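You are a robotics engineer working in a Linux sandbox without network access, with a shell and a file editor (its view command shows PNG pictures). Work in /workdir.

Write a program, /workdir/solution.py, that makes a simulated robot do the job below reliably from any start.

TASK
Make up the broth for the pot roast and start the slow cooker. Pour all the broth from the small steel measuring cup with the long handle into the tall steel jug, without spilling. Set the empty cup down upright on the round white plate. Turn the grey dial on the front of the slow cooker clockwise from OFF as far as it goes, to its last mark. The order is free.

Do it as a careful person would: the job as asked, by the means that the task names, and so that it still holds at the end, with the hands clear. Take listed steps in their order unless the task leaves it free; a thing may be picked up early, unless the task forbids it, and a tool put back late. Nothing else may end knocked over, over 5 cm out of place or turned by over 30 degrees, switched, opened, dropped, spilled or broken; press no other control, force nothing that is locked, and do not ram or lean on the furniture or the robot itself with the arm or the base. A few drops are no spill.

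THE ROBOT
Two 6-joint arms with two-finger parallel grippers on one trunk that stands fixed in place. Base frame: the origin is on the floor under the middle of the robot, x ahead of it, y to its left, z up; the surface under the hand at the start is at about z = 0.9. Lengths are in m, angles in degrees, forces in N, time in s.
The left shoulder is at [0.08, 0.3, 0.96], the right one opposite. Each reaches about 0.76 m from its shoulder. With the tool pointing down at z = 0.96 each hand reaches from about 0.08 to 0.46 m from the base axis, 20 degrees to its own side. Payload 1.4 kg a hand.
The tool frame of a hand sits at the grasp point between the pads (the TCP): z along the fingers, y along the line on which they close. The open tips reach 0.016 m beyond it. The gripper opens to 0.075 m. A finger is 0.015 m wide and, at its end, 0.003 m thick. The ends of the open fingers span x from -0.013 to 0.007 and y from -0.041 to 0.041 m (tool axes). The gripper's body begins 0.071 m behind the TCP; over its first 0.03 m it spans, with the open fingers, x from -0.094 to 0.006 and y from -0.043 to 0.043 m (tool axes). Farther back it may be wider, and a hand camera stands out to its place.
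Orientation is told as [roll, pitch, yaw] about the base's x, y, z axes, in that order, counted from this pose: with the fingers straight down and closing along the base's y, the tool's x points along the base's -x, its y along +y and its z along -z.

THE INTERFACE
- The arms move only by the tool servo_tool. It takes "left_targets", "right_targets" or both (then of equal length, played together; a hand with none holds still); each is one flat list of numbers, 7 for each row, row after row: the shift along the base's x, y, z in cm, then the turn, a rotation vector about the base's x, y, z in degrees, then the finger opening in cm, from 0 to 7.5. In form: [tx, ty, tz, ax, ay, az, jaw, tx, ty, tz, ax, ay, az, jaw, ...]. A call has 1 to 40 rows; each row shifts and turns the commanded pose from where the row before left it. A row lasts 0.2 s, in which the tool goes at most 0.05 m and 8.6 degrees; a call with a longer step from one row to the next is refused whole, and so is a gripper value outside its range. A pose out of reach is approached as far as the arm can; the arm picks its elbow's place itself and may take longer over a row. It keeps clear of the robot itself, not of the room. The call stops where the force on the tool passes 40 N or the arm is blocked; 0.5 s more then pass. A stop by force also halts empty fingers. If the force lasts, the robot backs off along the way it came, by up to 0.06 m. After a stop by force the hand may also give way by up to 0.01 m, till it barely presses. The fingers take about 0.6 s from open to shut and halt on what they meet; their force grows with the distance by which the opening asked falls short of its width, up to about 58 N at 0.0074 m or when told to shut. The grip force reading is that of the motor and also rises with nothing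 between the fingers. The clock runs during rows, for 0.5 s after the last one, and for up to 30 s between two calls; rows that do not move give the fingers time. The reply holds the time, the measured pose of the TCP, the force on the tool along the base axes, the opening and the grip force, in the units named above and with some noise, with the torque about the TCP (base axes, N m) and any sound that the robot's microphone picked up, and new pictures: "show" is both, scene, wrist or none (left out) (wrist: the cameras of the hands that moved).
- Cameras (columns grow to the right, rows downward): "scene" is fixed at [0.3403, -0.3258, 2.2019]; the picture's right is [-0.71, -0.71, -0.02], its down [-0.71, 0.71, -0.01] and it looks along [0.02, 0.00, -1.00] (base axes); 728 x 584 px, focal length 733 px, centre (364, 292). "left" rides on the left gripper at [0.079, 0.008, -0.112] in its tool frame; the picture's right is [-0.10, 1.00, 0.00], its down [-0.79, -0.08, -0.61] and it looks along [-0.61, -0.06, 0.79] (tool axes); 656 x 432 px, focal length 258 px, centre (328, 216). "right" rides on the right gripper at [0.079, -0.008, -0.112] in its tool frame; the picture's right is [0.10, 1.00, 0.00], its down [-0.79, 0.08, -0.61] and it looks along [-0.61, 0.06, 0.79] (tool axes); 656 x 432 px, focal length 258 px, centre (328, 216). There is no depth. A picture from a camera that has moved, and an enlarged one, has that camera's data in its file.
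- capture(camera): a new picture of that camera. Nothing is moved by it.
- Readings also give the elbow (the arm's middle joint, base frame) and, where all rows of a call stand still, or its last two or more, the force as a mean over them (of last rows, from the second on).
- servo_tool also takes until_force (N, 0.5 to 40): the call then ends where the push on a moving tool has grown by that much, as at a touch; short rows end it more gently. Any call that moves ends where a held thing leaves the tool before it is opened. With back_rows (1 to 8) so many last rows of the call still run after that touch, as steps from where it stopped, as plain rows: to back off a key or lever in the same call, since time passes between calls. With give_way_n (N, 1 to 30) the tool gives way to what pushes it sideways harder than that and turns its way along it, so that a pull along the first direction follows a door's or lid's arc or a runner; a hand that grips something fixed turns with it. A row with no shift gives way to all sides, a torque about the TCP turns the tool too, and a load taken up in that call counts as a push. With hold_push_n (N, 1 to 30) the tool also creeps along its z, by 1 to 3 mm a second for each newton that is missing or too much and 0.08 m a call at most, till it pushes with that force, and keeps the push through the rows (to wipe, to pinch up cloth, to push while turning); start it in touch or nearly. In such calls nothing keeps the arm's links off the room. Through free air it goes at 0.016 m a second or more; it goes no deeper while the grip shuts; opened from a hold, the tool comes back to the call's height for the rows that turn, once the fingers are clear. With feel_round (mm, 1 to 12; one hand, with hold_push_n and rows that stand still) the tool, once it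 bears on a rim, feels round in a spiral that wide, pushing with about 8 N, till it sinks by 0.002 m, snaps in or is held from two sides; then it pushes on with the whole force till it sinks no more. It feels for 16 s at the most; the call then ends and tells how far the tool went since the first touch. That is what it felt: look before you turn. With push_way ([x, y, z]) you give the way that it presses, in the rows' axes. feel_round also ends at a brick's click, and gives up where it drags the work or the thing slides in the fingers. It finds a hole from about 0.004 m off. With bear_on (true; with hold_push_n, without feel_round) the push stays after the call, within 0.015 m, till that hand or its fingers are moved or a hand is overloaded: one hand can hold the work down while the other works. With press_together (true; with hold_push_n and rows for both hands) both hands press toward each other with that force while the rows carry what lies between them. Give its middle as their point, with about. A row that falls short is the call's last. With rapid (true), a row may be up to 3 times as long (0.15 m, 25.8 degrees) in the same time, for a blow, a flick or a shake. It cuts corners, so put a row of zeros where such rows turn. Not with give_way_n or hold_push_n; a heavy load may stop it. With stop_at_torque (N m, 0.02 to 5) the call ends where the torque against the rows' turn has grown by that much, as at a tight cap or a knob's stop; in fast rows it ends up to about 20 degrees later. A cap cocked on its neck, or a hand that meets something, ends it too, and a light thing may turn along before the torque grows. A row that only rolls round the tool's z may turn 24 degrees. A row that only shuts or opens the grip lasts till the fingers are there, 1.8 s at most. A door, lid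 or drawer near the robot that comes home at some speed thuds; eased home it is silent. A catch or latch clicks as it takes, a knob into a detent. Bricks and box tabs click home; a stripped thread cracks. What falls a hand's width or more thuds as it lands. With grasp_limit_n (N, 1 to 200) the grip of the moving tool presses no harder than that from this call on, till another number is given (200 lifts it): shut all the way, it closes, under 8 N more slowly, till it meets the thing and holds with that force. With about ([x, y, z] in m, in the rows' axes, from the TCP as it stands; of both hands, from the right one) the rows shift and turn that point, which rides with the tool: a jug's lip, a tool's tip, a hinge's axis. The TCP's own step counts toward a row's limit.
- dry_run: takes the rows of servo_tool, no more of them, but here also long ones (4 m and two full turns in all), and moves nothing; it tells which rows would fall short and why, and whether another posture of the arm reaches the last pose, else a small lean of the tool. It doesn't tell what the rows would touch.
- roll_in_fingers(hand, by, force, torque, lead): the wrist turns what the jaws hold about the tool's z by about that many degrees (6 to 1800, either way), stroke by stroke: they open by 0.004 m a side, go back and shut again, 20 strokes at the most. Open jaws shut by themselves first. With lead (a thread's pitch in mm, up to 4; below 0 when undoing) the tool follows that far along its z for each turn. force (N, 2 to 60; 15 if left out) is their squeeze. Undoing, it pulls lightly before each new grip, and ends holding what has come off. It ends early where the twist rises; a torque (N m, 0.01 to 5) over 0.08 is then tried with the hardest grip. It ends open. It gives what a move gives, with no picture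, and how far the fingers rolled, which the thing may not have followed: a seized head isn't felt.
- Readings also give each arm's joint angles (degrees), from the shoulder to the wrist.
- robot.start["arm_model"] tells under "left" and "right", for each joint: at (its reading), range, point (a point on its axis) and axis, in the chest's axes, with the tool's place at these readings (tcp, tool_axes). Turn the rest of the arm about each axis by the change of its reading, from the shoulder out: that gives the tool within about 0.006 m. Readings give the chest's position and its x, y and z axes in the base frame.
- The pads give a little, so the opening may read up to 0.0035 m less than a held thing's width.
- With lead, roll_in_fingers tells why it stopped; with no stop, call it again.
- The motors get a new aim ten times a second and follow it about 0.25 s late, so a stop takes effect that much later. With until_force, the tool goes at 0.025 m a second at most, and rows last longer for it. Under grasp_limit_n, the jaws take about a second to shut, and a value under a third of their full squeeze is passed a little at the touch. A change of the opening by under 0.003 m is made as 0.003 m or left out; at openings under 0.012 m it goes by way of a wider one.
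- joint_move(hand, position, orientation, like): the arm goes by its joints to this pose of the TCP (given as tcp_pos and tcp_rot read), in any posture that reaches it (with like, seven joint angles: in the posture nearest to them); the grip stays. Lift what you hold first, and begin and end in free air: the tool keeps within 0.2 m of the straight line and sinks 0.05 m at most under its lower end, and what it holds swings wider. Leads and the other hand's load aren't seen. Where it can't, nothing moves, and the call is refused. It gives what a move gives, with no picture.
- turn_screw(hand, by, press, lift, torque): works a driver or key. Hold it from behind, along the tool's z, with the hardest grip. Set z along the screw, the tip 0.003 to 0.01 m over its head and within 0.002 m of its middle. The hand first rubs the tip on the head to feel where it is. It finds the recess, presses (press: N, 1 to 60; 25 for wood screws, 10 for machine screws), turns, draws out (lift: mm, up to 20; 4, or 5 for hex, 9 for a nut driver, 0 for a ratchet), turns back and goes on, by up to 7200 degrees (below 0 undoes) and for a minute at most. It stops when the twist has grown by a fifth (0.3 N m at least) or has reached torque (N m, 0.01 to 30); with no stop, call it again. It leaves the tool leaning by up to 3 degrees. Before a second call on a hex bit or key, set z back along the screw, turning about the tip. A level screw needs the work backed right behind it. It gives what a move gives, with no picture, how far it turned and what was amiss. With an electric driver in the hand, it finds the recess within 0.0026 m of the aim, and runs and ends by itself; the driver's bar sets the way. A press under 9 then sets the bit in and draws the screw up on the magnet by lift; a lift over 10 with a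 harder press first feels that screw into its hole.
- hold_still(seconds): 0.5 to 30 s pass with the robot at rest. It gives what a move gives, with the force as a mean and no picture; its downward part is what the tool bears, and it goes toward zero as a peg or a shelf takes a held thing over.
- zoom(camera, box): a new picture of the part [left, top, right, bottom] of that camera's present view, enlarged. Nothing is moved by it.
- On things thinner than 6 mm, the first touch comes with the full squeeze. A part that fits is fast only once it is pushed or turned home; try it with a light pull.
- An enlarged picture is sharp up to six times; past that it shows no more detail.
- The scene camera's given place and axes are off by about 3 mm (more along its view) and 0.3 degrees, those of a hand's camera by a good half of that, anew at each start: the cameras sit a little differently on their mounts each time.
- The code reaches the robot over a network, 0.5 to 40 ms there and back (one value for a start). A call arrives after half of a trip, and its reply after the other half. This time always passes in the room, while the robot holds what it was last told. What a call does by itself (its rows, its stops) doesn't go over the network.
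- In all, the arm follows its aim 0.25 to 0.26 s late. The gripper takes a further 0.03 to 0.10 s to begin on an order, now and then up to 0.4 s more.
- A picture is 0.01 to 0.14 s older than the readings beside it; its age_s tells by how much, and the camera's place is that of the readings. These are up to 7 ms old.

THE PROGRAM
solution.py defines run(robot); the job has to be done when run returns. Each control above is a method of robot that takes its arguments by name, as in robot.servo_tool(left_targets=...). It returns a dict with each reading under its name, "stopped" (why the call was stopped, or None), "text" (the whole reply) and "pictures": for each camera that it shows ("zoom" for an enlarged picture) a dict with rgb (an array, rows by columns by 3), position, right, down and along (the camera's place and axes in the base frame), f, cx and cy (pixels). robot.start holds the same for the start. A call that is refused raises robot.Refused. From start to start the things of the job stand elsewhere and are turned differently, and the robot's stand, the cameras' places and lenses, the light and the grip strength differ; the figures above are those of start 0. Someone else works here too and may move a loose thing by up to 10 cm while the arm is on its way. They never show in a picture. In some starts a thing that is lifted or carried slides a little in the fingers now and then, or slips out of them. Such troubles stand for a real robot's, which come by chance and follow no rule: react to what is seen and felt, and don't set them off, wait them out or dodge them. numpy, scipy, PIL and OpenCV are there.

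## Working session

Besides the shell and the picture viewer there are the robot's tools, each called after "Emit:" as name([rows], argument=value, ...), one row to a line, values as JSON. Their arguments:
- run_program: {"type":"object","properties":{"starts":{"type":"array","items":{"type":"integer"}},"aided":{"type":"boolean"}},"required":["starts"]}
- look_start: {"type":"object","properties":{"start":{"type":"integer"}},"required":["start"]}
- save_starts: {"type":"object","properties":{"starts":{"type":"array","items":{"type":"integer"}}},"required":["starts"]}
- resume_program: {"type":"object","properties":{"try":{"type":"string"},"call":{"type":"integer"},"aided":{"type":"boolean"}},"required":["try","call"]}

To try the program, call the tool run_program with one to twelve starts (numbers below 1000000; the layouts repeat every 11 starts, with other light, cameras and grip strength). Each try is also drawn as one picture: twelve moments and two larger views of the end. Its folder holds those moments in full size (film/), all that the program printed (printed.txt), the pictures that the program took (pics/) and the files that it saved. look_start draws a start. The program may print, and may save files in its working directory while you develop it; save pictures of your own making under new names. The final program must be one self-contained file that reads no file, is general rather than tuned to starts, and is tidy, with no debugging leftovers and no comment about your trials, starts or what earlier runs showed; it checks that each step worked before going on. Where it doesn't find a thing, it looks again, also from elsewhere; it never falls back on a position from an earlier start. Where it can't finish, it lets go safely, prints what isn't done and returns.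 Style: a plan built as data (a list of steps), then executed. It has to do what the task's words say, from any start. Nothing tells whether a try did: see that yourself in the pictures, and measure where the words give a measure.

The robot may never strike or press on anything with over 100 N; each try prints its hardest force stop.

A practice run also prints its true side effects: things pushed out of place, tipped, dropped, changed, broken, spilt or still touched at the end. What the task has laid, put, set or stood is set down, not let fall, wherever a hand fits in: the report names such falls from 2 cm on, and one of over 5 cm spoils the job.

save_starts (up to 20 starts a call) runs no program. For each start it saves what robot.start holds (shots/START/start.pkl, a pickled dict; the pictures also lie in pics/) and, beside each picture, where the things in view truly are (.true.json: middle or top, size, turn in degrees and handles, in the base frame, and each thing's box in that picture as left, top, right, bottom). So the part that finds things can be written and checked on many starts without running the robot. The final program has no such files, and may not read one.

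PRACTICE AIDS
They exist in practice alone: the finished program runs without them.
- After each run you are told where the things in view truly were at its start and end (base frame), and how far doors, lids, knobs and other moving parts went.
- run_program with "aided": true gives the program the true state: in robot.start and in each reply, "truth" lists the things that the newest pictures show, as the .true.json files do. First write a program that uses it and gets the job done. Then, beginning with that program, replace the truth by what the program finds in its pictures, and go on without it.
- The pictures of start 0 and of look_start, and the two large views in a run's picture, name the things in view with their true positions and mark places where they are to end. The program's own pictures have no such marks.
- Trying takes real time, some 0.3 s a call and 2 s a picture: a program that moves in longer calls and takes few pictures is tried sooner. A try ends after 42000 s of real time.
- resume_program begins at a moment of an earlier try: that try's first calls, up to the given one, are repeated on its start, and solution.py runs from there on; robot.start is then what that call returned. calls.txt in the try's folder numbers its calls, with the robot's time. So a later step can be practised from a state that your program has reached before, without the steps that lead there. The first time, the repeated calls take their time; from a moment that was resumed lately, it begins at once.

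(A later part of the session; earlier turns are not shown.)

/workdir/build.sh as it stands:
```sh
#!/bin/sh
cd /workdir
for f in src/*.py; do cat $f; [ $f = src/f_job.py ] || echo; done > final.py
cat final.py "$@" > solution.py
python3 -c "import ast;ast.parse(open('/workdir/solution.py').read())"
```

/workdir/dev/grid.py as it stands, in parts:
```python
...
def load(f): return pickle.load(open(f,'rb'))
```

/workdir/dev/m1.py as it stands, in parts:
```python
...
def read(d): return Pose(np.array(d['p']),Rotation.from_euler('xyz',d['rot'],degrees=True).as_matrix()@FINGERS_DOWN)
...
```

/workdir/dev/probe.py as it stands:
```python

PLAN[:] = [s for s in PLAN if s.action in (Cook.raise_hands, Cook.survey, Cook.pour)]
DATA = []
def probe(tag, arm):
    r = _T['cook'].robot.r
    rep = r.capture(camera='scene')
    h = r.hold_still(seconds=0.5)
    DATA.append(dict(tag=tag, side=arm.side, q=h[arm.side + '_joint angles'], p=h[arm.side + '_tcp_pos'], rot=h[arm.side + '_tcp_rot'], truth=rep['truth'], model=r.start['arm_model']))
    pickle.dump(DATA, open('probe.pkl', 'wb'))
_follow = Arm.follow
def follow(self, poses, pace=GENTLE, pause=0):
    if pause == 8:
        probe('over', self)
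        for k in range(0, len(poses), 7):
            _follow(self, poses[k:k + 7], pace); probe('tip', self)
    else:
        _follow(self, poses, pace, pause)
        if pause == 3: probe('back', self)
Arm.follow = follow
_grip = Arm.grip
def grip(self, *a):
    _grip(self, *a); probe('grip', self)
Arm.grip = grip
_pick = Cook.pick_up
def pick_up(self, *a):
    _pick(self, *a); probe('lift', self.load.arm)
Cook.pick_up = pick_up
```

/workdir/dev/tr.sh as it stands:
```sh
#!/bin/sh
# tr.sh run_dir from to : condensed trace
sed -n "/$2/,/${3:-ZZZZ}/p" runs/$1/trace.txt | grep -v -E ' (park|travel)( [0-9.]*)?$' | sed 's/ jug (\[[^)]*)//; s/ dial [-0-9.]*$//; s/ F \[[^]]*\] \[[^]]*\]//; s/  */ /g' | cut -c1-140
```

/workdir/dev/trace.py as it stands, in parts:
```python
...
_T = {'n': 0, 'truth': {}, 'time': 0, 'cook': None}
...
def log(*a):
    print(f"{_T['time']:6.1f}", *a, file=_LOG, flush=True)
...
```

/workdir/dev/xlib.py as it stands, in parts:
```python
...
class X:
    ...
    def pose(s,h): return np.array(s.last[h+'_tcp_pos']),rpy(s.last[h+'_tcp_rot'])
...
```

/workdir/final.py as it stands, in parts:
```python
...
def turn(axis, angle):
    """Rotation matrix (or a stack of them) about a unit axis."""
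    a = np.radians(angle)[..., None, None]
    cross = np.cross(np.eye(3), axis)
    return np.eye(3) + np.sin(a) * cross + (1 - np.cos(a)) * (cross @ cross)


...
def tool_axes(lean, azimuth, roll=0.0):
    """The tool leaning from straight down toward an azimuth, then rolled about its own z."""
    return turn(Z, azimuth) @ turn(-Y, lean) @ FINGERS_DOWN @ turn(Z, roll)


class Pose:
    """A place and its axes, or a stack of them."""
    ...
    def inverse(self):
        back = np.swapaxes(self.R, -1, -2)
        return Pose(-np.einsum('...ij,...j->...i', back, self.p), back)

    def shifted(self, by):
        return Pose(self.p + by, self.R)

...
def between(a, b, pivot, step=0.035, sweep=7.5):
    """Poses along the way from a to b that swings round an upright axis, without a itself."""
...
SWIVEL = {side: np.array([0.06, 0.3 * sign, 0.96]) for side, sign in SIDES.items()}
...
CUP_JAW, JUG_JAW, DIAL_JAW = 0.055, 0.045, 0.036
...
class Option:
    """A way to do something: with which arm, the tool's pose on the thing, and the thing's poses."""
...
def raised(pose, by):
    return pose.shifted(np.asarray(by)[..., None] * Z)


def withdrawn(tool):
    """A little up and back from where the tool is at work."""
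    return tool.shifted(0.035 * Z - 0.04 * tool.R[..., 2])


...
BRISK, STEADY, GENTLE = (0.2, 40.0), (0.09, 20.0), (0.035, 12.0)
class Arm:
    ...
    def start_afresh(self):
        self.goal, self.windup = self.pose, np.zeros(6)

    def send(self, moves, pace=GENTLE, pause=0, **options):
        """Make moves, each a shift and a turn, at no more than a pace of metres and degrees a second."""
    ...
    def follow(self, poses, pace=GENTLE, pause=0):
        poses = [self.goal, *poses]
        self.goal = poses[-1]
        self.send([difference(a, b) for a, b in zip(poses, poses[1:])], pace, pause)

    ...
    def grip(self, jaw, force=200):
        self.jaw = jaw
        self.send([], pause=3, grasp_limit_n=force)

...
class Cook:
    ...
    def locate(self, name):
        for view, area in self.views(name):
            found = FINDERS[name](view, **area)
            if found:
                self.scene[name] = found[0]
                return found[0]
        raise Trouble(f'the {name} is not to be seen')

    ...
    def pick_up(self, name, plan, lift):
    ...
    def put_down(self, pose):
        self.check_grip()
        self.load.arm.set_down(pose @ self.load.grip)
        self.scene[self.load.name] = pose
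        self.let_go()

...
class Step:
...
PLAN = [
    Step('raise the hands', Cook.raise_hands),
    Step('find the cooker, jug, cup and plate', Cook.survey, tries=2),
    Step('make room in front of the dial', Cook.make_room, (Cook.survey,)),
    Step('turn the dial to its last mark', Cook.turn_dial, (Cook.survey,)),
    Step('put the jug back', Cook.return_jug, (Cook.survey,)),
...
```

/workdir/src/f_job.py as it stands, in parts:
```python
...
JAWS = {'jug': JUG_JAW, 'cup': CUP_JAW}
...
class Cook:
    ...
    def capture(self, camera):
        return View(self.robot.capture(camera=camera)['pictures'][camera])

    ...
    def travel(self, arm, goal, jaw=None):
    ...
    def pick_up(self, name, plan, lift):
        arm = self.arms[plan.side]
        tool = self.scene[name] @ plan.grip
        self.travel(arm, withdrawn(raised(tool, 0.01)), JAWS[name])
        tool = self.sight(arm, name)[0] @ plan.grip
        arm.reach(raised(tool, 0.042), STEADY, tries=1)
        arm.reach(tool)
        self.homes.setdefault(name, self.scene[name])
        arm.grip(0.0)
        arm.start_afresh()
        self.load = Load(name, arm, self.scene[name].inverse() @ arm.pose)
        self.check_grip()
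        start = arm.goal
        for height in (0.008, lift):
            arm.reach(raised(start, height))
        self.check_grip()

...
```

```bash
cd /workdir && python3 - <<'E'
p='dev/probe.py';s=open(p).read()
s=s.replace("    h = r.hold_still(seconds=0.5)\n","    h = r.hold_still(seconds=0.5)\n    hand = r.capture(camera=arm.side)\n")
s=s.replace("truth=rep['truth'],","truth=rep['truth'], pic=hand['pictures'][arm.side], hand_truth=hand['truth'], F=h[arm.side + '_ft_force'],")
s=s.replace("""        if pause == 3: probe('back', self)
""","""        if pause == 3:
            probe('back', self)
            g = _T['cook'].load.grip; c = self.goal @ g.inverse()
            for dp, dy, roll in (((0, 0, .04), 30, 0), ((0, 0, .04), -30, 0), ((0, 0, .05), 0, 60), ((0, 0, .05), 0, -60), ((0, 0, .04), 0, 0)):
                to = Pose(c.p + dp, turn(Z, dy) @ c.R @ turn(X, roll)) @ g
                try: _follow(self, between(self.goal, to, SWIVEL[self.side]), STEADY)
                except Trouble: pass
                probe('more', self)
""")
open(p,'w').write(s)
p='src/f_job.py';s=open(p).read()
s=s.replace("self.travel(arm, withdrawn(raised(tool, 0.01)), JAWS[name])","self.travel(arm, withdrawn(raised(tool, {'jug': 0.01, 'cup': 0.03}[name])), JAWS[name])")
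open(p,'w').write(s)
E
./build.sh dev/trace.py dev/probe.py
```

```text
(no output)
```

Emit:
run_program(starts=[1,13], aided=true)

```text
start 1: the program ran to its end; ended at 94 s after 86 calls; force stops 0; side effects: measuring cup is still touched; picture: runs/015_start1/film.png
truly, at the start (base frame, m): measuring cup middle [0.45, -0.119, 0.926], turned 163.0 degrees; steel jug middle [0.466, -0.283, 0.964], turned 83.0 degrees; side plate middle [0.542, 0.141, 0.91], turned 78.0 degrees; heat dial middle [0.686, -0.405, 0.972], turned to -60.0 degrees (shut -60.0, open 60.0); top drawer unit drawer middle [0.612, 0.162, 0.779], slid to 0.0 (shut 0.0, open 0.475); left pantry cupboard door middle [0.414, -0.301, 0.511], turned to 0.0 degrees (shut 0.0, open 108.0); second drawer unit drawer middle [0.612, 0.162, 0.635], slid to 0.0 (shut 0.0, open 0.475)
truly, at the end (base frame, m): measuring cup middle [0.386, -0.25, 1.081], turned 136.0 degrees; steel jug middle [0.466, -0.283, 0.964], turned 83.0 degrees; side plate middle [0.542, 0.141, 0.91], turned 78.0 degrees; heat dial middle [0.686, -0.405, 0.972], turned to -60.0 degrees (shut -60.0, open 60.0)
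truly, parts that move: heat dial turns from -60 (shut) to 60 (open) degrees: -60 at the start, -60 to -60 on the way, -60 at the end; top drawer unit drawer slides from 0 (shut) to 475 (open) mm: 0 at the start, 0 to 0 on the way, 0 at the end; left pantry cupboard door turns from 0 (shut) to 108 (open) degrees: 0 at the start, 0 to 0 on the way, 0 at the end; second drawer unit drawer slides from 0 (shut) to 475 (open) mm: 0 at the start, 0 to 0 on the way, 0 at the end; timer key slides from 0 (shut) to 2 (open) mm: -0 at the start, -0 to -0 on the way, -0 at the end

start 13: the program ran to its end; ended at 90 s after 84 calls; force stops 0; side effects: spilled 18 ml or g; measuring cup is still touched; something was spilt; picture: runs/015_start13/film.png
truly, at the start (base frame, m): measuring cup middle [0.471, 0.08, 0.926], turned 174.0 degrees; steel jug middle [0.54, -0.195, 0.964], turned 56.0 degrees; side plate middle [0.46, 0.28, 0.91], turned -90.0 degrees; heat dial middle [0.686, -0.205, 0.972], turned to -60.0 degrees (shut -60.0, open 60.0); top drawer unit drawer middle [0.612, 0.362, 0.779], slid to 0.0 (shut 0.0, open 0.475); bay leaf middle [0.665, 0.135, 0.905], turned -86.0 degrees; red potato middle [0.653, 0.385, 0.939], turned -45.0 degrees; herb dish middle [0.68, 0.135, 0.909], turned -90.0 degrees; right pantry cupboard door middle [0.414, -0.399, 0.511], turned to 0.0 degrees (shut 0.0, open 108.0); bay leaf middle [0.694, 0.135, 0.905], turned -95.0 degrees; second drawer unit drawer middle [0.612, 0.362, 0.635], slid to 0.0 (shut 0.0, open 0.475); kitchen timer middle [0.73, 0.26, 0.917], turned -78.0 degrees; dial middle [0.73, 0.26, 0.948], turned to 0.0 degrees (shut 0.0, open 355.0); left pantry cupboard door middle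 [0.414, -0.101, 0.511], turned to 0.0 degrees (shut 0.0, open 108.0)
truly, at the end (base frame, m): measuring cup middle [0.54, -0.238, 1.103], turned -149.0 degrees; steel jug middle [0.54, -0.195, 0.964], turned 56.0 degrees; side plate middle [0.46, 0.28, 0.91], turned -90.0 degrees; heat dial middle [0.686, -0.205, 0.972], turned to -60.0 degrees (shut -60.0, open 60.0); timer key middle [0.695, -0.269, 0.963], slid to -0.0 (shut 0.0, open 0.002); clear key middle [0.695, -0.308, 0.963], slid to -0.0 (shut 0.0, open 0.002); onion piece middle [0.769, -0.246, 1.066], turned -6.0 degrees; onion piece middle [0.774, -0.173, 1.065], turned -162.0 degrees; onion piece middle [0.794, -0.268, 1.066], turned -128.0 degrees; onion piece middle [0.808, -0.31, 1.065], turned -114.0 degrees; onion piece middle [0.797, -0.148, 1.065], turned -1.0 degrees; onion piece middle [0.793, -0.365, 1.066], turned -67.0 degrees; onion piece middle [0.795, -0.136, 1.065], turned -9.0 degrees; onion piece middle [0.827, -0.314, 1.066], turned -120.0 degrees; onion piece middle [0.807, -0.126, 1.066], turned -21.0 degrees; onion piece middle [0.823, -0.153, 1.067], turned -43.0 degrees
truly, parts that move: heat dial turns from -60 (shut) to 60 (open) degrees: -60 at the start, -60 to -60 on the way, -60 at the end; top drawer unit drawer slides from 0 (shut) to 475 (open) mm: 0 at the start, 0 to 0 on the way, 0 at the end; right pantry cupboard door turns from 0 (shut) to 108 (open) degrees: 0 at the start, 0 to 0 on the way, 0 at the end; second drawer unit drawer slides from 0 (shut) to 475 (open) mm: 0 at the start, 0 to 0 on the way, 0 at the end; dial turns from 0 (shut) to 355 (open) degrees: 0 at the start, 0 to 0 on the way, 0 at the end; left pantry cupboard door turns from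 0 (shut) to 108 (open) degrees: 0 at the start, 0 to 0 on the way, 0 at the end; timer key slides from 0 (shut) to 2 (open) mm: -0 at the start, -0 to -0 on the way, -0 at the end; clear key slides from 0 (shut) to 2 (open) mm: -0 at the start, -0 to -0 on the way, -0 at the end
```

```bash
cd /workdir && python3 dev/m1.py 015_start1 015_start13; python3 - <<'E'
import pickle,cv2,numpy as np
rows=[]
for run in ('015_start1','015_start13'):
    D=pickle.load(open(f'/workdir/runs/{run}/probe.pkl','rb'))
    rows.append(np.hstack([cv2.resize(D[k]['pic']['rgb'][60:330,220:440],None,fx=1.45,fy=1.45,interpolation=cv2.INTER_CUBIC) for k in (0,1,2,5,7)]))
cv2.imwrite('/workdir/m.png',np.vstack(rows)[...,::-1])
E
```

```text
015_start1
[ 2.  -0.9  1.5]
grip  [ 58  24   0  98   7 123  25] true-toolmodel [0. 0. 0.] [-2.   0.9 -1.5] tilt 0 0 yaw 161.0 161
lift  [ 58  22   0  93  14 123  25] true-toolmodel [-10.5   2.6 -18.7] [-3.2  1.  -5.3] tilt 19 1 yaw 161.0 161
over  [59 37  0 46 41 94  4] true-toolmodel [-1.5 -0.6 -3.6] [-1.5  0.9 -3.8] tilt 4 2 yaw 125.0 125
tip   [55 34  0 54 33 86 30] true-toolmodel [-3.   1.3 -4.7] [-3.6  1.4 -3.7] tilt 28 26 yaw 135.0 135
tip   [53 26  0 79  7 83 58] true-toolmodel [-4.8  2.8 -6.6] [-4.1  3.3 -4.7] tilt 55 54 yaw 144.0 146
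tip   [ 53  23   0 102 -30  88  85] true-toolmodel [-2.6  4.3 -6.5] [-2.   5.6 -4.3] tilt 83 82 yaw 153.0 157
tip   [ 58  32   0 109 -62 105 106] true-toolmodel [-2.3  1.6 -5.5] [-2.2  4.2 -5.4] tilt 110 111 yaw 163.0 167
back  [59 35  0 46 40 94  4] true-toolmodel [-1.   0.4 -3.5] [-1.7  1.  -3. ] tilt 3 0 yaw 125.0 125
more  [ 64  50   0  17  58 108  12] true-toolmodel [ 0.2 -1.9 -5.3] [-0.5 -1.1 -4. ] tilt 4 1 yaw 137.0 136
more  [ 51  49   0  17  57  72 -11] true-toolmodel [-2.4 -0.9 -1.1] [-3.4 -0.6 -0.5] tilt 3 0 yaw 107.0 106
more  [50 30  0 63 25 65 57] true-toolmodel [-2.6  3.8 -4.8] [-1.9  4.  -3.2] tilt 61 60 yaw 129.0 132
more  [ 75  36   0  65   2 142 -49] true-toolmodel [ 0.1 -4.5 -5.2] [-0.3 -3.9 -6.1] tilt 60 61 yaw 132.0 130
more  [ 65  40   0  36  49 108  12] true-toolmodel [-3.7 -2.2 -6. ] [-4.4 -1.2 -4.1] tilt 4 1 yaw 136.0 135
015_start13
[2.7 0.1 1.5]/workdir/dev/m1.py:24: RuntimeWarning: invalid value encountered in arccos
  print(d['tag'].ljust(5),np.round(d['q']).astype(int),'true-toolmodel',e[0],e[1],'tilt',t['tilt'],round(np.degrees(np.arccos(P.R[2,2]))),'yaw',t['yaw'],round(P.yaw))
Traceback (most recent call last):
  File "/workdir/dev/m1.py", line 24, in <module>
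    print(d['tag'].ljust(5),np.round(d['q']).astype(int),'true-toolmodel',e[0],e[1],'tilt',t['tilt'],round(np.degrees(np.arccos(P.R[2,2]))),'yaw',t['yaw'],round(P.yaw))
                                                                                                     ~~~~~^^^^^^^^^^^^^^^^^^^^^^^^^^^^^^^^^
ValueError: cannot convert float NaN to integer
```

View /workdir/m.png

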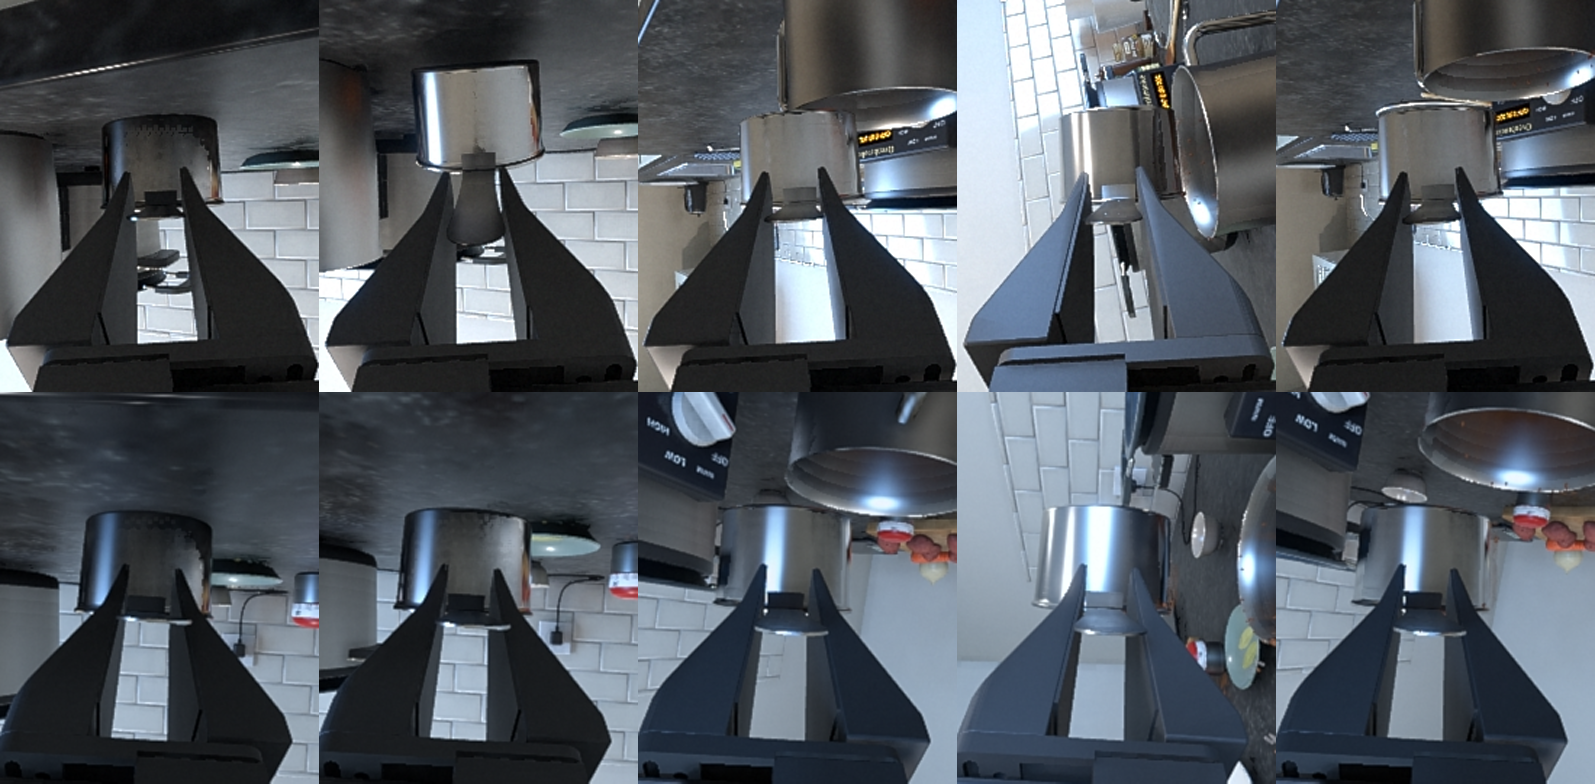

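```bash
cd /workdir && cat > dev/grips.py <<'E'

DATA = []
def probe(tag, arm):
    r = _T['cook'].robot.r
    hand = r.capture(camera=arm.side)
    t = [t for t in hand['truth'] if t['name'] == 'measuring cup'][0]
    c = arm.pose @ _T['cook'].load.grip.inverse()
    DATA.append(dict(tag=tag, side=arm.side, p=np.array(arm.pose.p), R=np.array(arm.pose.R), truth=hand['truth'], pic=hand['pictures'][arm.side]))
    pickle.dump(DATA, open('probe.pkl', 'wb'))
    return f"{t['tilt']}({np.degrees(np.arcsin(c.R[2, 0])):.0f})"
def grips(self):
    side = 'left'
    for out, depth, lean in GRIPS:
        cup = self.locate('cup'); g = Pose(np.array([out, 0, -depth]), tool_axes(lean, 180.0))
        self.pick_up('cup', Option(0, 0, side, g, cup), 0.035); arm = self.load.arm
        a = probe((out, depth, lean, 0), arm); gap = arm.gap
        at = arm.goal
        arm.follow([raised(at, .06), raised(at, .0), raised(at, .06), at], STEADY, pause=20)
        b = probe((out, depth, lean, 1), arm)
        log('RESULT', out, depth, lean, 'gap', gap, arm.gap, 'tilt', a, b)
        self.put_down(cup)
PLAN[:] = [s for s in PLAN if s.action in (Cook.raise_hands, Cook.survey)] + [Step('grips', grips, tries=1)]
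GRIPS = [(.066, .007, 50), (.078, .007, 50), (.066, .016, 50), (.078, .016, 50), (.066, 0.0, 50), (.07, .007, 35), (.089, .016, 55), (.089, .007, 55)]
E
./build.sh dev/trace.py dev/grips.py; grep -m3 'gap 0.01' runs/015_start1/trace.txt | cut -c1-120
```

```text
  24.5     l # 18 3 [ 0.394 -0.098  0.95 ] err [-0.  0.  2.] [ 0.  -0.1 -0.2] gap 0.0192 52.7 F [-1.5, 0.1, 2.2] [0.07, 
  26.5     l # 19 2 [ 0.395 -0.098  0.951] err [ 0.  0. -8.] [ 0.1 -0.   0.1] gap 0.0192 53.0 F [-2.5, 3.1, -1.4] [-0.12
  27.4     l # 20 2 [ 0.394 -0.097  0.952] err [-1.  1. -6.] [0.6 0.4 0.1] gap 0.0192 53.7 F [-0.1, 1.9, -3.3] [-0.06, -
```

Emit:
run_program(starts=[6], aided=true)

```text
start 6: the program ran to its end; ended at 131 s after 89 calls; force stops 0; side effects: measuring cup tipped; spilled 95 ml or g; something was spilt; picture: runs/016_start6/film.png
truly, at the start (base frame, m): measuring cup middle [0.517, 0.063, 0.926], turned 175.0 degrees; steel jug middle [0.48, -0.133, 0.964], turned 52.0 degrees; side plate middle [0.461, 0.28, 0.91], turned -90.0 degrees; heat dial middle [0.686, -0.205, 0.972], turned to -60.0 degrees (shut -60.0, open 60.0); top drawer unit drawer middle [0.612, 0.362, 0.779], slid to 0.0 (shut 0.0, open 0.475); red potato middle [0.654, 0.385, 0.939], turned -45.0 degrees; clear key middle [0.695, -0.308, 0.963], slid to -0.0 (shut 0.0, open 0.002); timer key middle [0.695, -0.269, 0.963], slid to -0.0 (shut 0.0, open 0.002); bay leaf middle [0.666, 0.135, 0.905], turned -86.0 degrees; right pantry cupboard door middle [0.414, -0.399, 0.511], turned to 0.0 degrees (shut 0.0, open 108.0); second drawer unit drawer middle [0.612, 0.362, 0.635], slid to 0.0 (shut 0.0, open 0.475); red potato middle [0.669, 0.482, 0.939], turned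 -61.0 degrees; herb dish middle [0.681, 0.135, 0.909], turned -90.0 degrees; bay leaf middle [0.695, 0.135, 0.905], turned -95.0 degrees; kitchen timer middle [0.731, 0.26, 0.917], turned -78.0 degrees; dial middle [0.731, 0.26, 0.948], turned to 0.0 degrees (shut 0.0, open 355.0)
truly, at the end (base frame, m): measuring cup middle [0.451, 0.081, 0.926], turned 5.0 degrees; steel jug middle [0.48, -0.133, 0.964], turned 52.0 degrees; side plate middle [0.461, 0.28, 0.91], turned -90.0 degrees; heat dial middle [0.686, -0.205, 0.972], turned to -60.0 degrees (shut -60.0, open 60.0)
truly, parts that move: heat dial turns from -60 (shut) to 60 (open) degrees: -60 at the start, -60 to -60 on the way, -60 at the end; top drawer unit drawer slides from 0 (shut) to 475 (open) mm: 0 at the start, 0 to 0 on the way, 0 at the end; clear key slides from 0 (shut) to 2 (open) mm: -0 at the start, -0 to -0 on the way, -0 at the end; timer key slides from 0 (shut) to 2 (open) mm: -0 at the start, -0 to -0 on the way, -0 at the end; right pantry cupboard door turns from 0 (shut) to 108 (open) degrees: 0 at the start, 0 to 0 on the way, 0 at the end; second drawer unit drawer slides from 0 (shut) to 475 (open) mm: 0 at the start, 0 to 0 on the way, 0 at the end; dial turns from 0 (shut) to 355 (open) degrees: 0 at the start, 0 to 0 on the way, 0 at the end; left pantry cupboard door turns from 0 (shut) to 108 (open) degrees: 0 at the start, 0 to 0 on the way, 0 at the end
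Trying to grips: the left arm has no free way.
Not done: grips.
```

```bash
cd /workdir; grep -E 'RESULT|sight|TROUBLE' runs/016_start6/trace.txt
```

```text
  16.0    sight merit 0.68 shift [  2.003  14.482 -20.184] turn [ 3.5  4.3 -0.1]
  35.2 RESULT 0.066 0.007 50 gap 0.0165 0.0165 tilt 1(1) 0(0)
  55.9    sight merit 0.66 shift [ -2.753  14.924 -16.798] turn [5.7 2.2 0. ]
  75.0 RESULT 0.078 0.007 50 gap 0.0175 0.0175 tilt 0(0) 2(-1)
  95.4    sight merit 0.67 shift [ -1.541  14.044 -16.36 ] turn [ 5.4  1.7 -0. ]
 115.9 RESULT 0.066 0.016 50 gap 0.0162 0.0181 tilt 0(-0) 126(-5)
 130.8   TROUBLE travel the left arm has no free way
 130.8   TROUBLE pick_up the left arm has no free way
```

```bash
cd /workdir && python3 - <<'E'
import pickle,cv2,numpy as np
D=pickle.load(open(f'/workdir/runs/016_start6/probe.pkl','rb'))
t=[cv2.resize(d['pic']['rgb'][40:330,200:460],None,fx=1.5,fy=1.5,interpolation=cv2.INTER_CUBIC) for d in D]
cv2.imwrite('/workdir/m.png',np.vstack([np.hstack(t[0::2]),np.hstack(t[1::2])])[...,::-1])
for d in D: print(d['tag'],d['p'],[ (t['centre'],t['handles'],t['yaw']) for t in d['truth'] if t['name']=='measuring cup'])
E
dev/tr.sh 016_start6 ' 95.4' ' 115.9'
```

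```text
(0.066, 0.007, 50, 0) [0.4974 0.0779 0.9616] [([0.516, 0.068, 0.959], [[0.468, 0.072, 0.983]], 176.0)]
(0.066, 0.007, 50, 1) [0.4983 0.0771 0.9721] [([0.517, 0.068, 0.97], [[0.469, 0.072, 0.994]], 175.0)]
(0.078, 0.007, 50, 0) [0.4847 0.0853 0.9662] [([0.519, 0.073, 0.96], [[0.47, 0.077, 0.984]], 176.0)]
(0.078, 0.007, 50, 1) [0.4859 0.0843 0.9779] [([0.52, 0.073, 0.974], [[0.471, 0.076, 0.997]], 176.0)]
(0.066, 0.016, 50, 0) [0.5016 0.0885 0.9568] [([0.523, 0.079, 0.962], [[0.474, 0.081, 0.986]], 178.0)]
(0.066, 0.016, 50, 1) [0.516  0.0845 0.9883] [([0.458, 0.078, 0.982], [[0.506, 0.077, 1.008]], -2.0)]
 95.4 l # 59 24 [0.472 0.073 1.02 ] err [ 0. -2. -5.] [ 0.5 1.5 -0.7] gap 0.0545 0.1 
 95.4 pic p11_l # 60 cup ([0.523, 0.073, 0.926], 177.0, 0)
 95.4 sight merit 0.67 shift [ -1.541 14.044 -16.36 ] turn [ 5.4 1.7 -0. ]
 97.0 l # 61 4 [0.498 0.085 0.965] err [-3. -4. 2.] [-0.6 0.5 -0.7] gap 0.0545 0.0 
 97.8 l # 62 1 [0.502 0.089 0.965] err [ 1. -1. 2.] [-0.1 -0. -0.4] gap 0.0545 0.0 
 99.7 l # 63 7 [0.502 0.09 0.924] err [2. 1. 3.] [ 0.3 -0.2 -0. ] gap 0.0545 0.0 
 100.4 l # 64 1 [0.501 0.091 0.921] err [0. 1. 0.] [ 0.3 0. -0.1] gap 0.0545 0.2 
 101.9 l # 65 3 [0.501 0.089 0.92 ] err [ 1. 0. -1.] [-0.1 -0. -0.2] gap 0.0162 53.3 
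 102.8 l # 66 2 [0.5 0.089 0.921] err [-1. 0. -7.] [0.1 0.4 0.1] gap 0.0162 52.7 
 103.8 l # 67 2 [0.5 0.09 0.922] err [-1. 1. -6.] [ 0.4 0.5 -0. ] gap 0.0162 53.3 
 104.5 l # 68 1 [0.499 0.091 0.923] err [-2. 1. -5.] [0.6 0.9 0. ] gap 0.0162 53.0 
 105.2 l # 69 1 [0.498 0.091 0.924] err [-3. 1. -5.] [ 0.7 1.1 -0.1] gap 0.0162 52.9 
 106.5 l # 70 4 [0.495 0.093 0.946] err [-6. 3. -9.] [ 1.2 1.9 -0.1] gap 0.0162 53.0 
 107.5 l # 71 2 [0.499 0.09 0.952] err [-2. 0. -3.] [ 0.4 0.9 -0.1] gap 0.0162 53.0 
 108.2 l # 72 1 [0.502 0.088 0.957] err [ 1. -1. 1.] [-0.2 -0.1 0.1] gap 0.0162 52.8 
 115.9 l # 73 36 [0.516 0.085 0.988] err [15. -5. 33.] [-2.4 -5.2 0.6] gap 0.0181 52.8 
```

View /workdir/m.png

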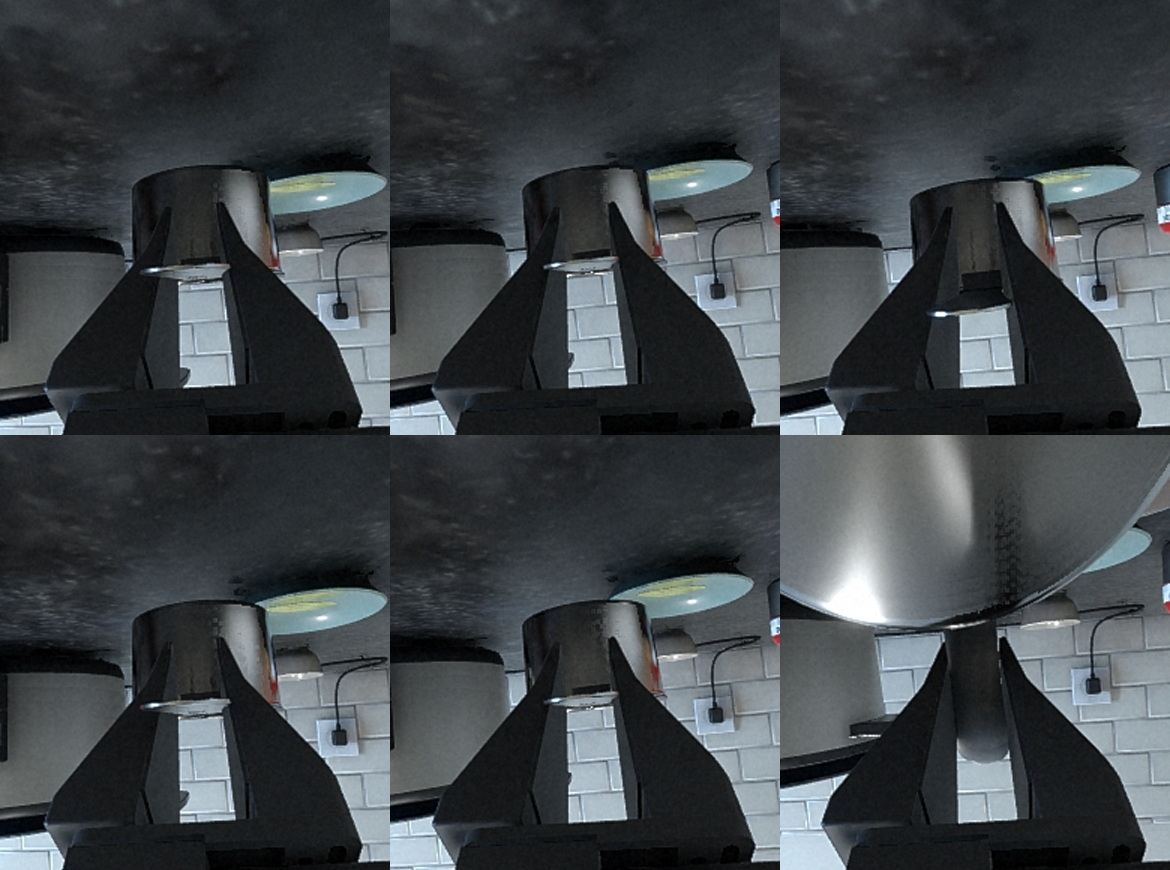

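```bash
cd /workdir && python3 - <<'E'
s=open('dev/grips.py').read()
a=s.index("        self.pick_up('cup'");b=s.index("PLAN[:]")
s=s[:a]+'''        self.pick_up('cup', Option(0, 0, side, g, cup), 0.012); arm = self.load.arm
        out_ = [probe((out, depth, lean, 0), arm)]; gap = arm.gap
        for force in (40, 31, 24, 18, 13):
            arm.send([], pause=12, grasp_limit_n=force)
            out_.append(probe((out, depth, lean, force), arm))
            if int(out_[-1].split('(')[0]) >= int(out_[0].split('(')[0]) + 3: break
        log('RESULT', out, depth, lean, 'gap', gap, 'force', force, *out_)
        arm.follow([raised(arm.goal, -0.012)]); arm.send([-arm.windup])
        name, self.load = 'cup', None
        arm.grip(CUP_JAW); arm.start_afresh(); arm.follow([raised(arm.goal, .045), raised(arm.goal, .08).shifted(-.1 * arm.goal.R[:, 2])], STEADY)
'''+s[b:]
s=s[:s.index('GRIPS = [(')]+'GRIPS = [(.066, .007, 50), (.078, .007, 50), (.066, .001, 50), (.078, .001, 55), (.089, .007, 55), (.089, .001, 55), (.1, .007, 58), (.07, .005, 35), (.066, .013, 50)]\n'
open('dev/grips.py','w').write(s)
E
./build.sh dev/trace.py dev/grips.py
```

```text
(no output)
```

Emit:
run_program(starts=[6], aided=true)

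```text
start 6: the program ran to its end; ended at 302 s after 253 calls; force stops 0; side effects: none; picture: runs/017_start6/film.png
truly, at the start (base frame, m): measuring cup middle [0.517, 0.063, 0.926], turned 175.0 degrees; steel jug middle [0.48, -0.133, 0.964], turned 52.0 degrees; side plate middle [0.461, 0.28, 0.91], turned -90.0 degrees; heat dial middle [0.686, -0.205, 0.972], turned to -60.0 degrees (shut -60.0, open 60.0); top drawer unit drawer middle [0.612, 0.362, 0.779], slid to 0.0 (shut 0.0, open 0.475); red potato middle [0.654, 0.385, 0.939], turned -45.0 degrees; clear key middle [0.695, -0.308, 0.963], slid to -0.0 (shut 0.0, open 0.002); timer key middle [0.695, -0.269, 0.963], slid to -0.0 (shut 0.0, open 0.002); bay leaf middle [0.666, 0.135, 0.905], turned -86.0 degrees; right pantry cupboard door middle [0.414, -0.399, 0.511], turned to 0.0 degrees (shut 0.0, open 108.0); second drawer unit drawer middle [0.612, 0.362, 0.635], slid to 0.0 (shut 0.0, open 0.475); red potato middle [0.669, 0.482, 0.939], turned -61.0 degrees; herb dish middle [0.681, 0.135, 0.909], turned -90.0 degrees; bay leaf middle [0.695, 0.135, 0.905], turned -95.0 degrees; kitchen timer middle [0.731, 0.26, 0.917], turned -78.0 degrees; dial middle [0.731, 0.26, 0.948], turned to 0.0 degrees (shut 0.0, open 355.0)
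truly, at the end (base frame, m): measuring cup middle [0.519, 0.103, 0.926], turned 180.0 degrees; steel jug middle [0.48, -0.133, 0.964], turned 52.0 degrees; side plate middle [0.461, 0.28, 0.91], turned -90.0 degrees; heat dial middle [0.686, -0.205, 0.972], turned to -60.0 degrees (shut -60.0, open 60.0); bay leaf middle [0.666, 0.135, 0.905], turned -86.0 degrees; herb dish middle [0.681, 0.135, 0.909], turned -90.0 degrees; bay leaf middle [0.695, 0.135, 0.905], turned -95.0 degrees; dial middle [0.731, 0.26, 0.948], turned to 0.0 degrees (shut 0.0, open 355.0); kitchen timer middle [0.731, 0.26, 0.917], turned -78.0 degrees; red potato middle [0.654, 0.385, 0.939], turned -45.0 degrees; top drawer unit drawer middle [0.612, 0.362, 0.779], slid to 0.0 (shut 0.0, open 0.475); onion piece middle [0.781, -0.151, 1.066], turned -26.0 degrees; red potato middle [0.729, 0.39, 0.941], turned 16.0 degrees; onion piece middle [0.795, -0.136, 1.065], turned -9.0 degrees; onion piece middle [0.774, -0.173, 1.065], turned -162.0 degrees
truly, parts that move: heat dial turns from -60 (shut) to 60 (open) degrees: -60 at the start, -60 to -60 on the way, -60 at the end; top drawer unit drawer slides from 0 (shut) to 475 (open) mm: 0 at the start, 0 to 0 on the way, 0 at the end; clear key slides from 0 (shut) to 2 (open) mm: -0 at the start, -0 to -0 on the way, -0 at the end; timer key slides from 0 (shut) to 2 (open) mm: -0 at the start, -0 to -0 on the way, -0 at the end; right pantry cupboard door turns from 0 (shut) to 108 (open) degrees: 0 at the start, 0 to 0 on the way, 0 at the end; second drawer unit drawer slides from 0 (shut) to 475 (open) mm: 0 at the start, 0 to 0 on the way, 0 at the end; dial turns from 0 (shut) to 355 (open) degrees: 0 at the start, 0 to 0 on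 the way, 0 at the end; left pantry cupboard door turns from 0 (shut) to 108 (open) degrees: 0 at the start, 0 to 0 on the way, 0 at the end
```

```bash
cd /workdir; grep -E 'RESULT|TROUBLE' runs/017_start6/trace.txt
```

```text
  41.8 RESULT 0.066 0.007 50 gap 0.0165 force 18 2(-0) 2(-0) 2(-0) 2(-0) 10(-0)
  78.6 RESULT 0.078 0.007 50 gap 0.0178 force 13 0(-1) 0(-1) 0(-1) 0(-1) 0(-1) 0(-1)
 107.0 RESULT 0.066 0.001 50 gap 0.0165 force 24 1(0) 1(0) 1(0) 8(-0)
 139.1 RESULT 0.078 0.001 55 gap 0.0178 force 18 6(0) 6(0) 8(-0) 8(-0) 9(-0)
 170.1 RESULT 0.089 0.007 55 gap 0.0178 force 18 1(1) 1(1) 1(1) 2(1) 5(1)
 197.6 RESULT 0.089 0.001 55 gap 0.0184 force 31 1(0) 1(0) 7(-0)
 231.8 RESULT 0.1 0.007 58 gap 0.0186 force 13 5(0) 5(0) 7(-0) 7(-0) 7(-0) 7(-0)
 264.1 RESULT 0.07 0.005 35 gap 0.0167 force 18 0(0) 0(0) 0(0) 0(0) 6(0)
 296.0 RESULT 0.066 0.013 50 gap 0.0162 force 18 1(0) 1(0) 0(0) 1(0) 9(0)
```

```bash
cd /workdir && python3 - <<'E'
import pickle,cv2,numpy as np
D=pickle.load(open(f'/workdir/runs/017_start6/probe.pkl','rb'))
rows={}
for d in D:
    t=[t for t in d['truth'] if t['name']=='measuring cup'][0]
    rows.setdefault(d['tag'][:3],[]).append((d,f"{t['tilt']}/{t['centre'][2]*1000-926:.0f}"))
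for k,v in rows.items(): print(k,*[x[1] for x in v])
t=[cv2.resize(v[0][0]['pic']['rgb'][120:270,260:400],None,fx=2.2,fy=2.2,interpolation=cv2.INTER_CUBIC) for v in rows.values()]
t=[(255*(x/255)**.6).astype(np.uint8) for x in t]+[0*t[0]]
cv2.imwrite('/workdir/m.png',np.vstack([np.hstack(t[:5]),np.hstack(t[5:])])[...,::-1])
E
grep sight runs/017_start6/trace.txt; dev/tr.sh 014_start2 'safest pour' recover | cut -c1-170 | head -8; grep -A2 'stopped in' runs/014_start2/trace.txt | head -3 | cut -c 90-330;  grep -B1 -A1 'locate cup' runs/014_start2/trace.txt | cut -c1-120
```

```text
(0.066, 0.007, 50) 2/15 2/15 2/15 2/15 10/13
(0.078, 0.007, 50) 0/0 0/0 0/0 0/0 0/0 0/0
(0.066, 0.001, 50) 1/11 1/11 1/11 8/10
(0.078, 0.001, 55) 6/7 6/8 8/11 8/11 9/11
(0.089, 0.007, 55) 1/10 1/11 1/10 2/10 5/8
(0.089, 0.001, 55) 1/12 1/12 7/9
(0.1, 0.007, 58) 5/6 5/6 7/8 7/9 7/9 7/9
(0.07, 0.005, 35) 0/9 0/9 0/9 0/10 6/8
(0.066, 0.013, 50) 1/11 1/12 0/13 1/13 9/11
  16.4    sight merit 0.65 shift [  2.791  15.259 -19.495] turn [3.5 4.2 0.1]
  50.2    sight merit 0.63 shift [  1.992  17.668 -21.524] turn [4.  4.3 0.4]
  86.9    sight merit 0.63 shift [  5.104  17.096 -21.654] turn [3.2 4.8 0.3]
 115.5    sight merit 0.62 shift [  3.598  15.851 -23.048] turn [3.8 4.2 0.4]
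 147.4    sight merit 0.65 shift [ -1.051  16.995 -19.454] turn [5.8 2.  0.6]
 178.6    sight merit 0.62 shift [  0.335  17.333 -20.781] turn [6.2 2.6 0.4]
 205.7    sight merit 0.62 shift [ -1.07   17.78  -20.903] turn [6.1 2.2 0.8]
 241.1    sight merit 0.68 shift [ -3.405  16.537 -19.517] turn [3.3 4.9 0.1]
 273.1    sight merit 0.43 shift [ -1.599  14.836 -19.297] turn [ 3.4  4.3 -0. ]
 33.1 safest pour: right risk 0.07 cost 0.11 lean 54 at [ 0.07 0.015 -0.007]
 36.1 r # 29 32 [0.433 0.059 1.044] err [-125. 322. -47.] [ 1.8 -1.1 -56.4] gap 0.0 40.4 stopped in row 4 (right hand): the held thing left 
 36.1 TROUBLE travel the right arm was stopped: stopped in row 4 (right hand): the held thing left the tool; the commanded pose is now the m
 36.1 recover
 65.5 safest pour: right risk 0.09 cost 0.12 lean 54 at [ 0.073 0.016 -0.008]
 73.6 r # 48 32 [ 0.559 -0.267 1.108] err [ 3. -1. 18.] [ 2.8 1.8 -1.6] gap 0.018 52.3 
 74.3 r # 49 1 [ 0.559 -0.267 1.108] err [ 3. -1. 18.] [ 2.8 1.8 -1.6] gap 0.018 52.3 
 75.5 r # 50 3 [ 0.562 -0.264 1.1 ] err [ 6. 1. 10.] [ 1.1 -2.2 0.2] gap 0.018 51.7 
0.0 40.4 F [1.2, -0.1, 0.2] [0.0, 0.02, 0.0] stopped in row 4 (right hand): the held thing left the tool; the commanded pose is now the measured one stopped in row 4 (right hand): the held thing left the tool; the commanded pose is now the m
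d thing left the tool; the commanded pose is now the measured one

   8.9    cup [0.512 0.084 0.951] yaw 175 merit 0.90
   8.9 locate cup
   8.9    pic p04_sz # 8 cup ([0.471, 0.08, 0.926], 174.0, 0) jug ([0.54, -0.195, 0.964], 56.0, 0) dial -60.0
--
   8.9    plate [0.458 0.287 0.92 ] yaw 1 merit 0.60
   8.9 locate cup
   8.9    pic p08_sz # 12 cup ([0.471, 0.08, 0.926], 174.0, 0) jug ([0.54, -0.195, 0.964], 56.0, 0) dial -60.0
--
  45.6    plate [0.458 0.287 0.92 ] yaw 1 merit 0.60
  45.6 locate cup
  45.6    pic p12_sz # 35 cup ([0.437, 0.07, 0.926], 178.0, 0) jug ([0.54, -0.195, 0.964], 56.0, 0) dial -60.0
```

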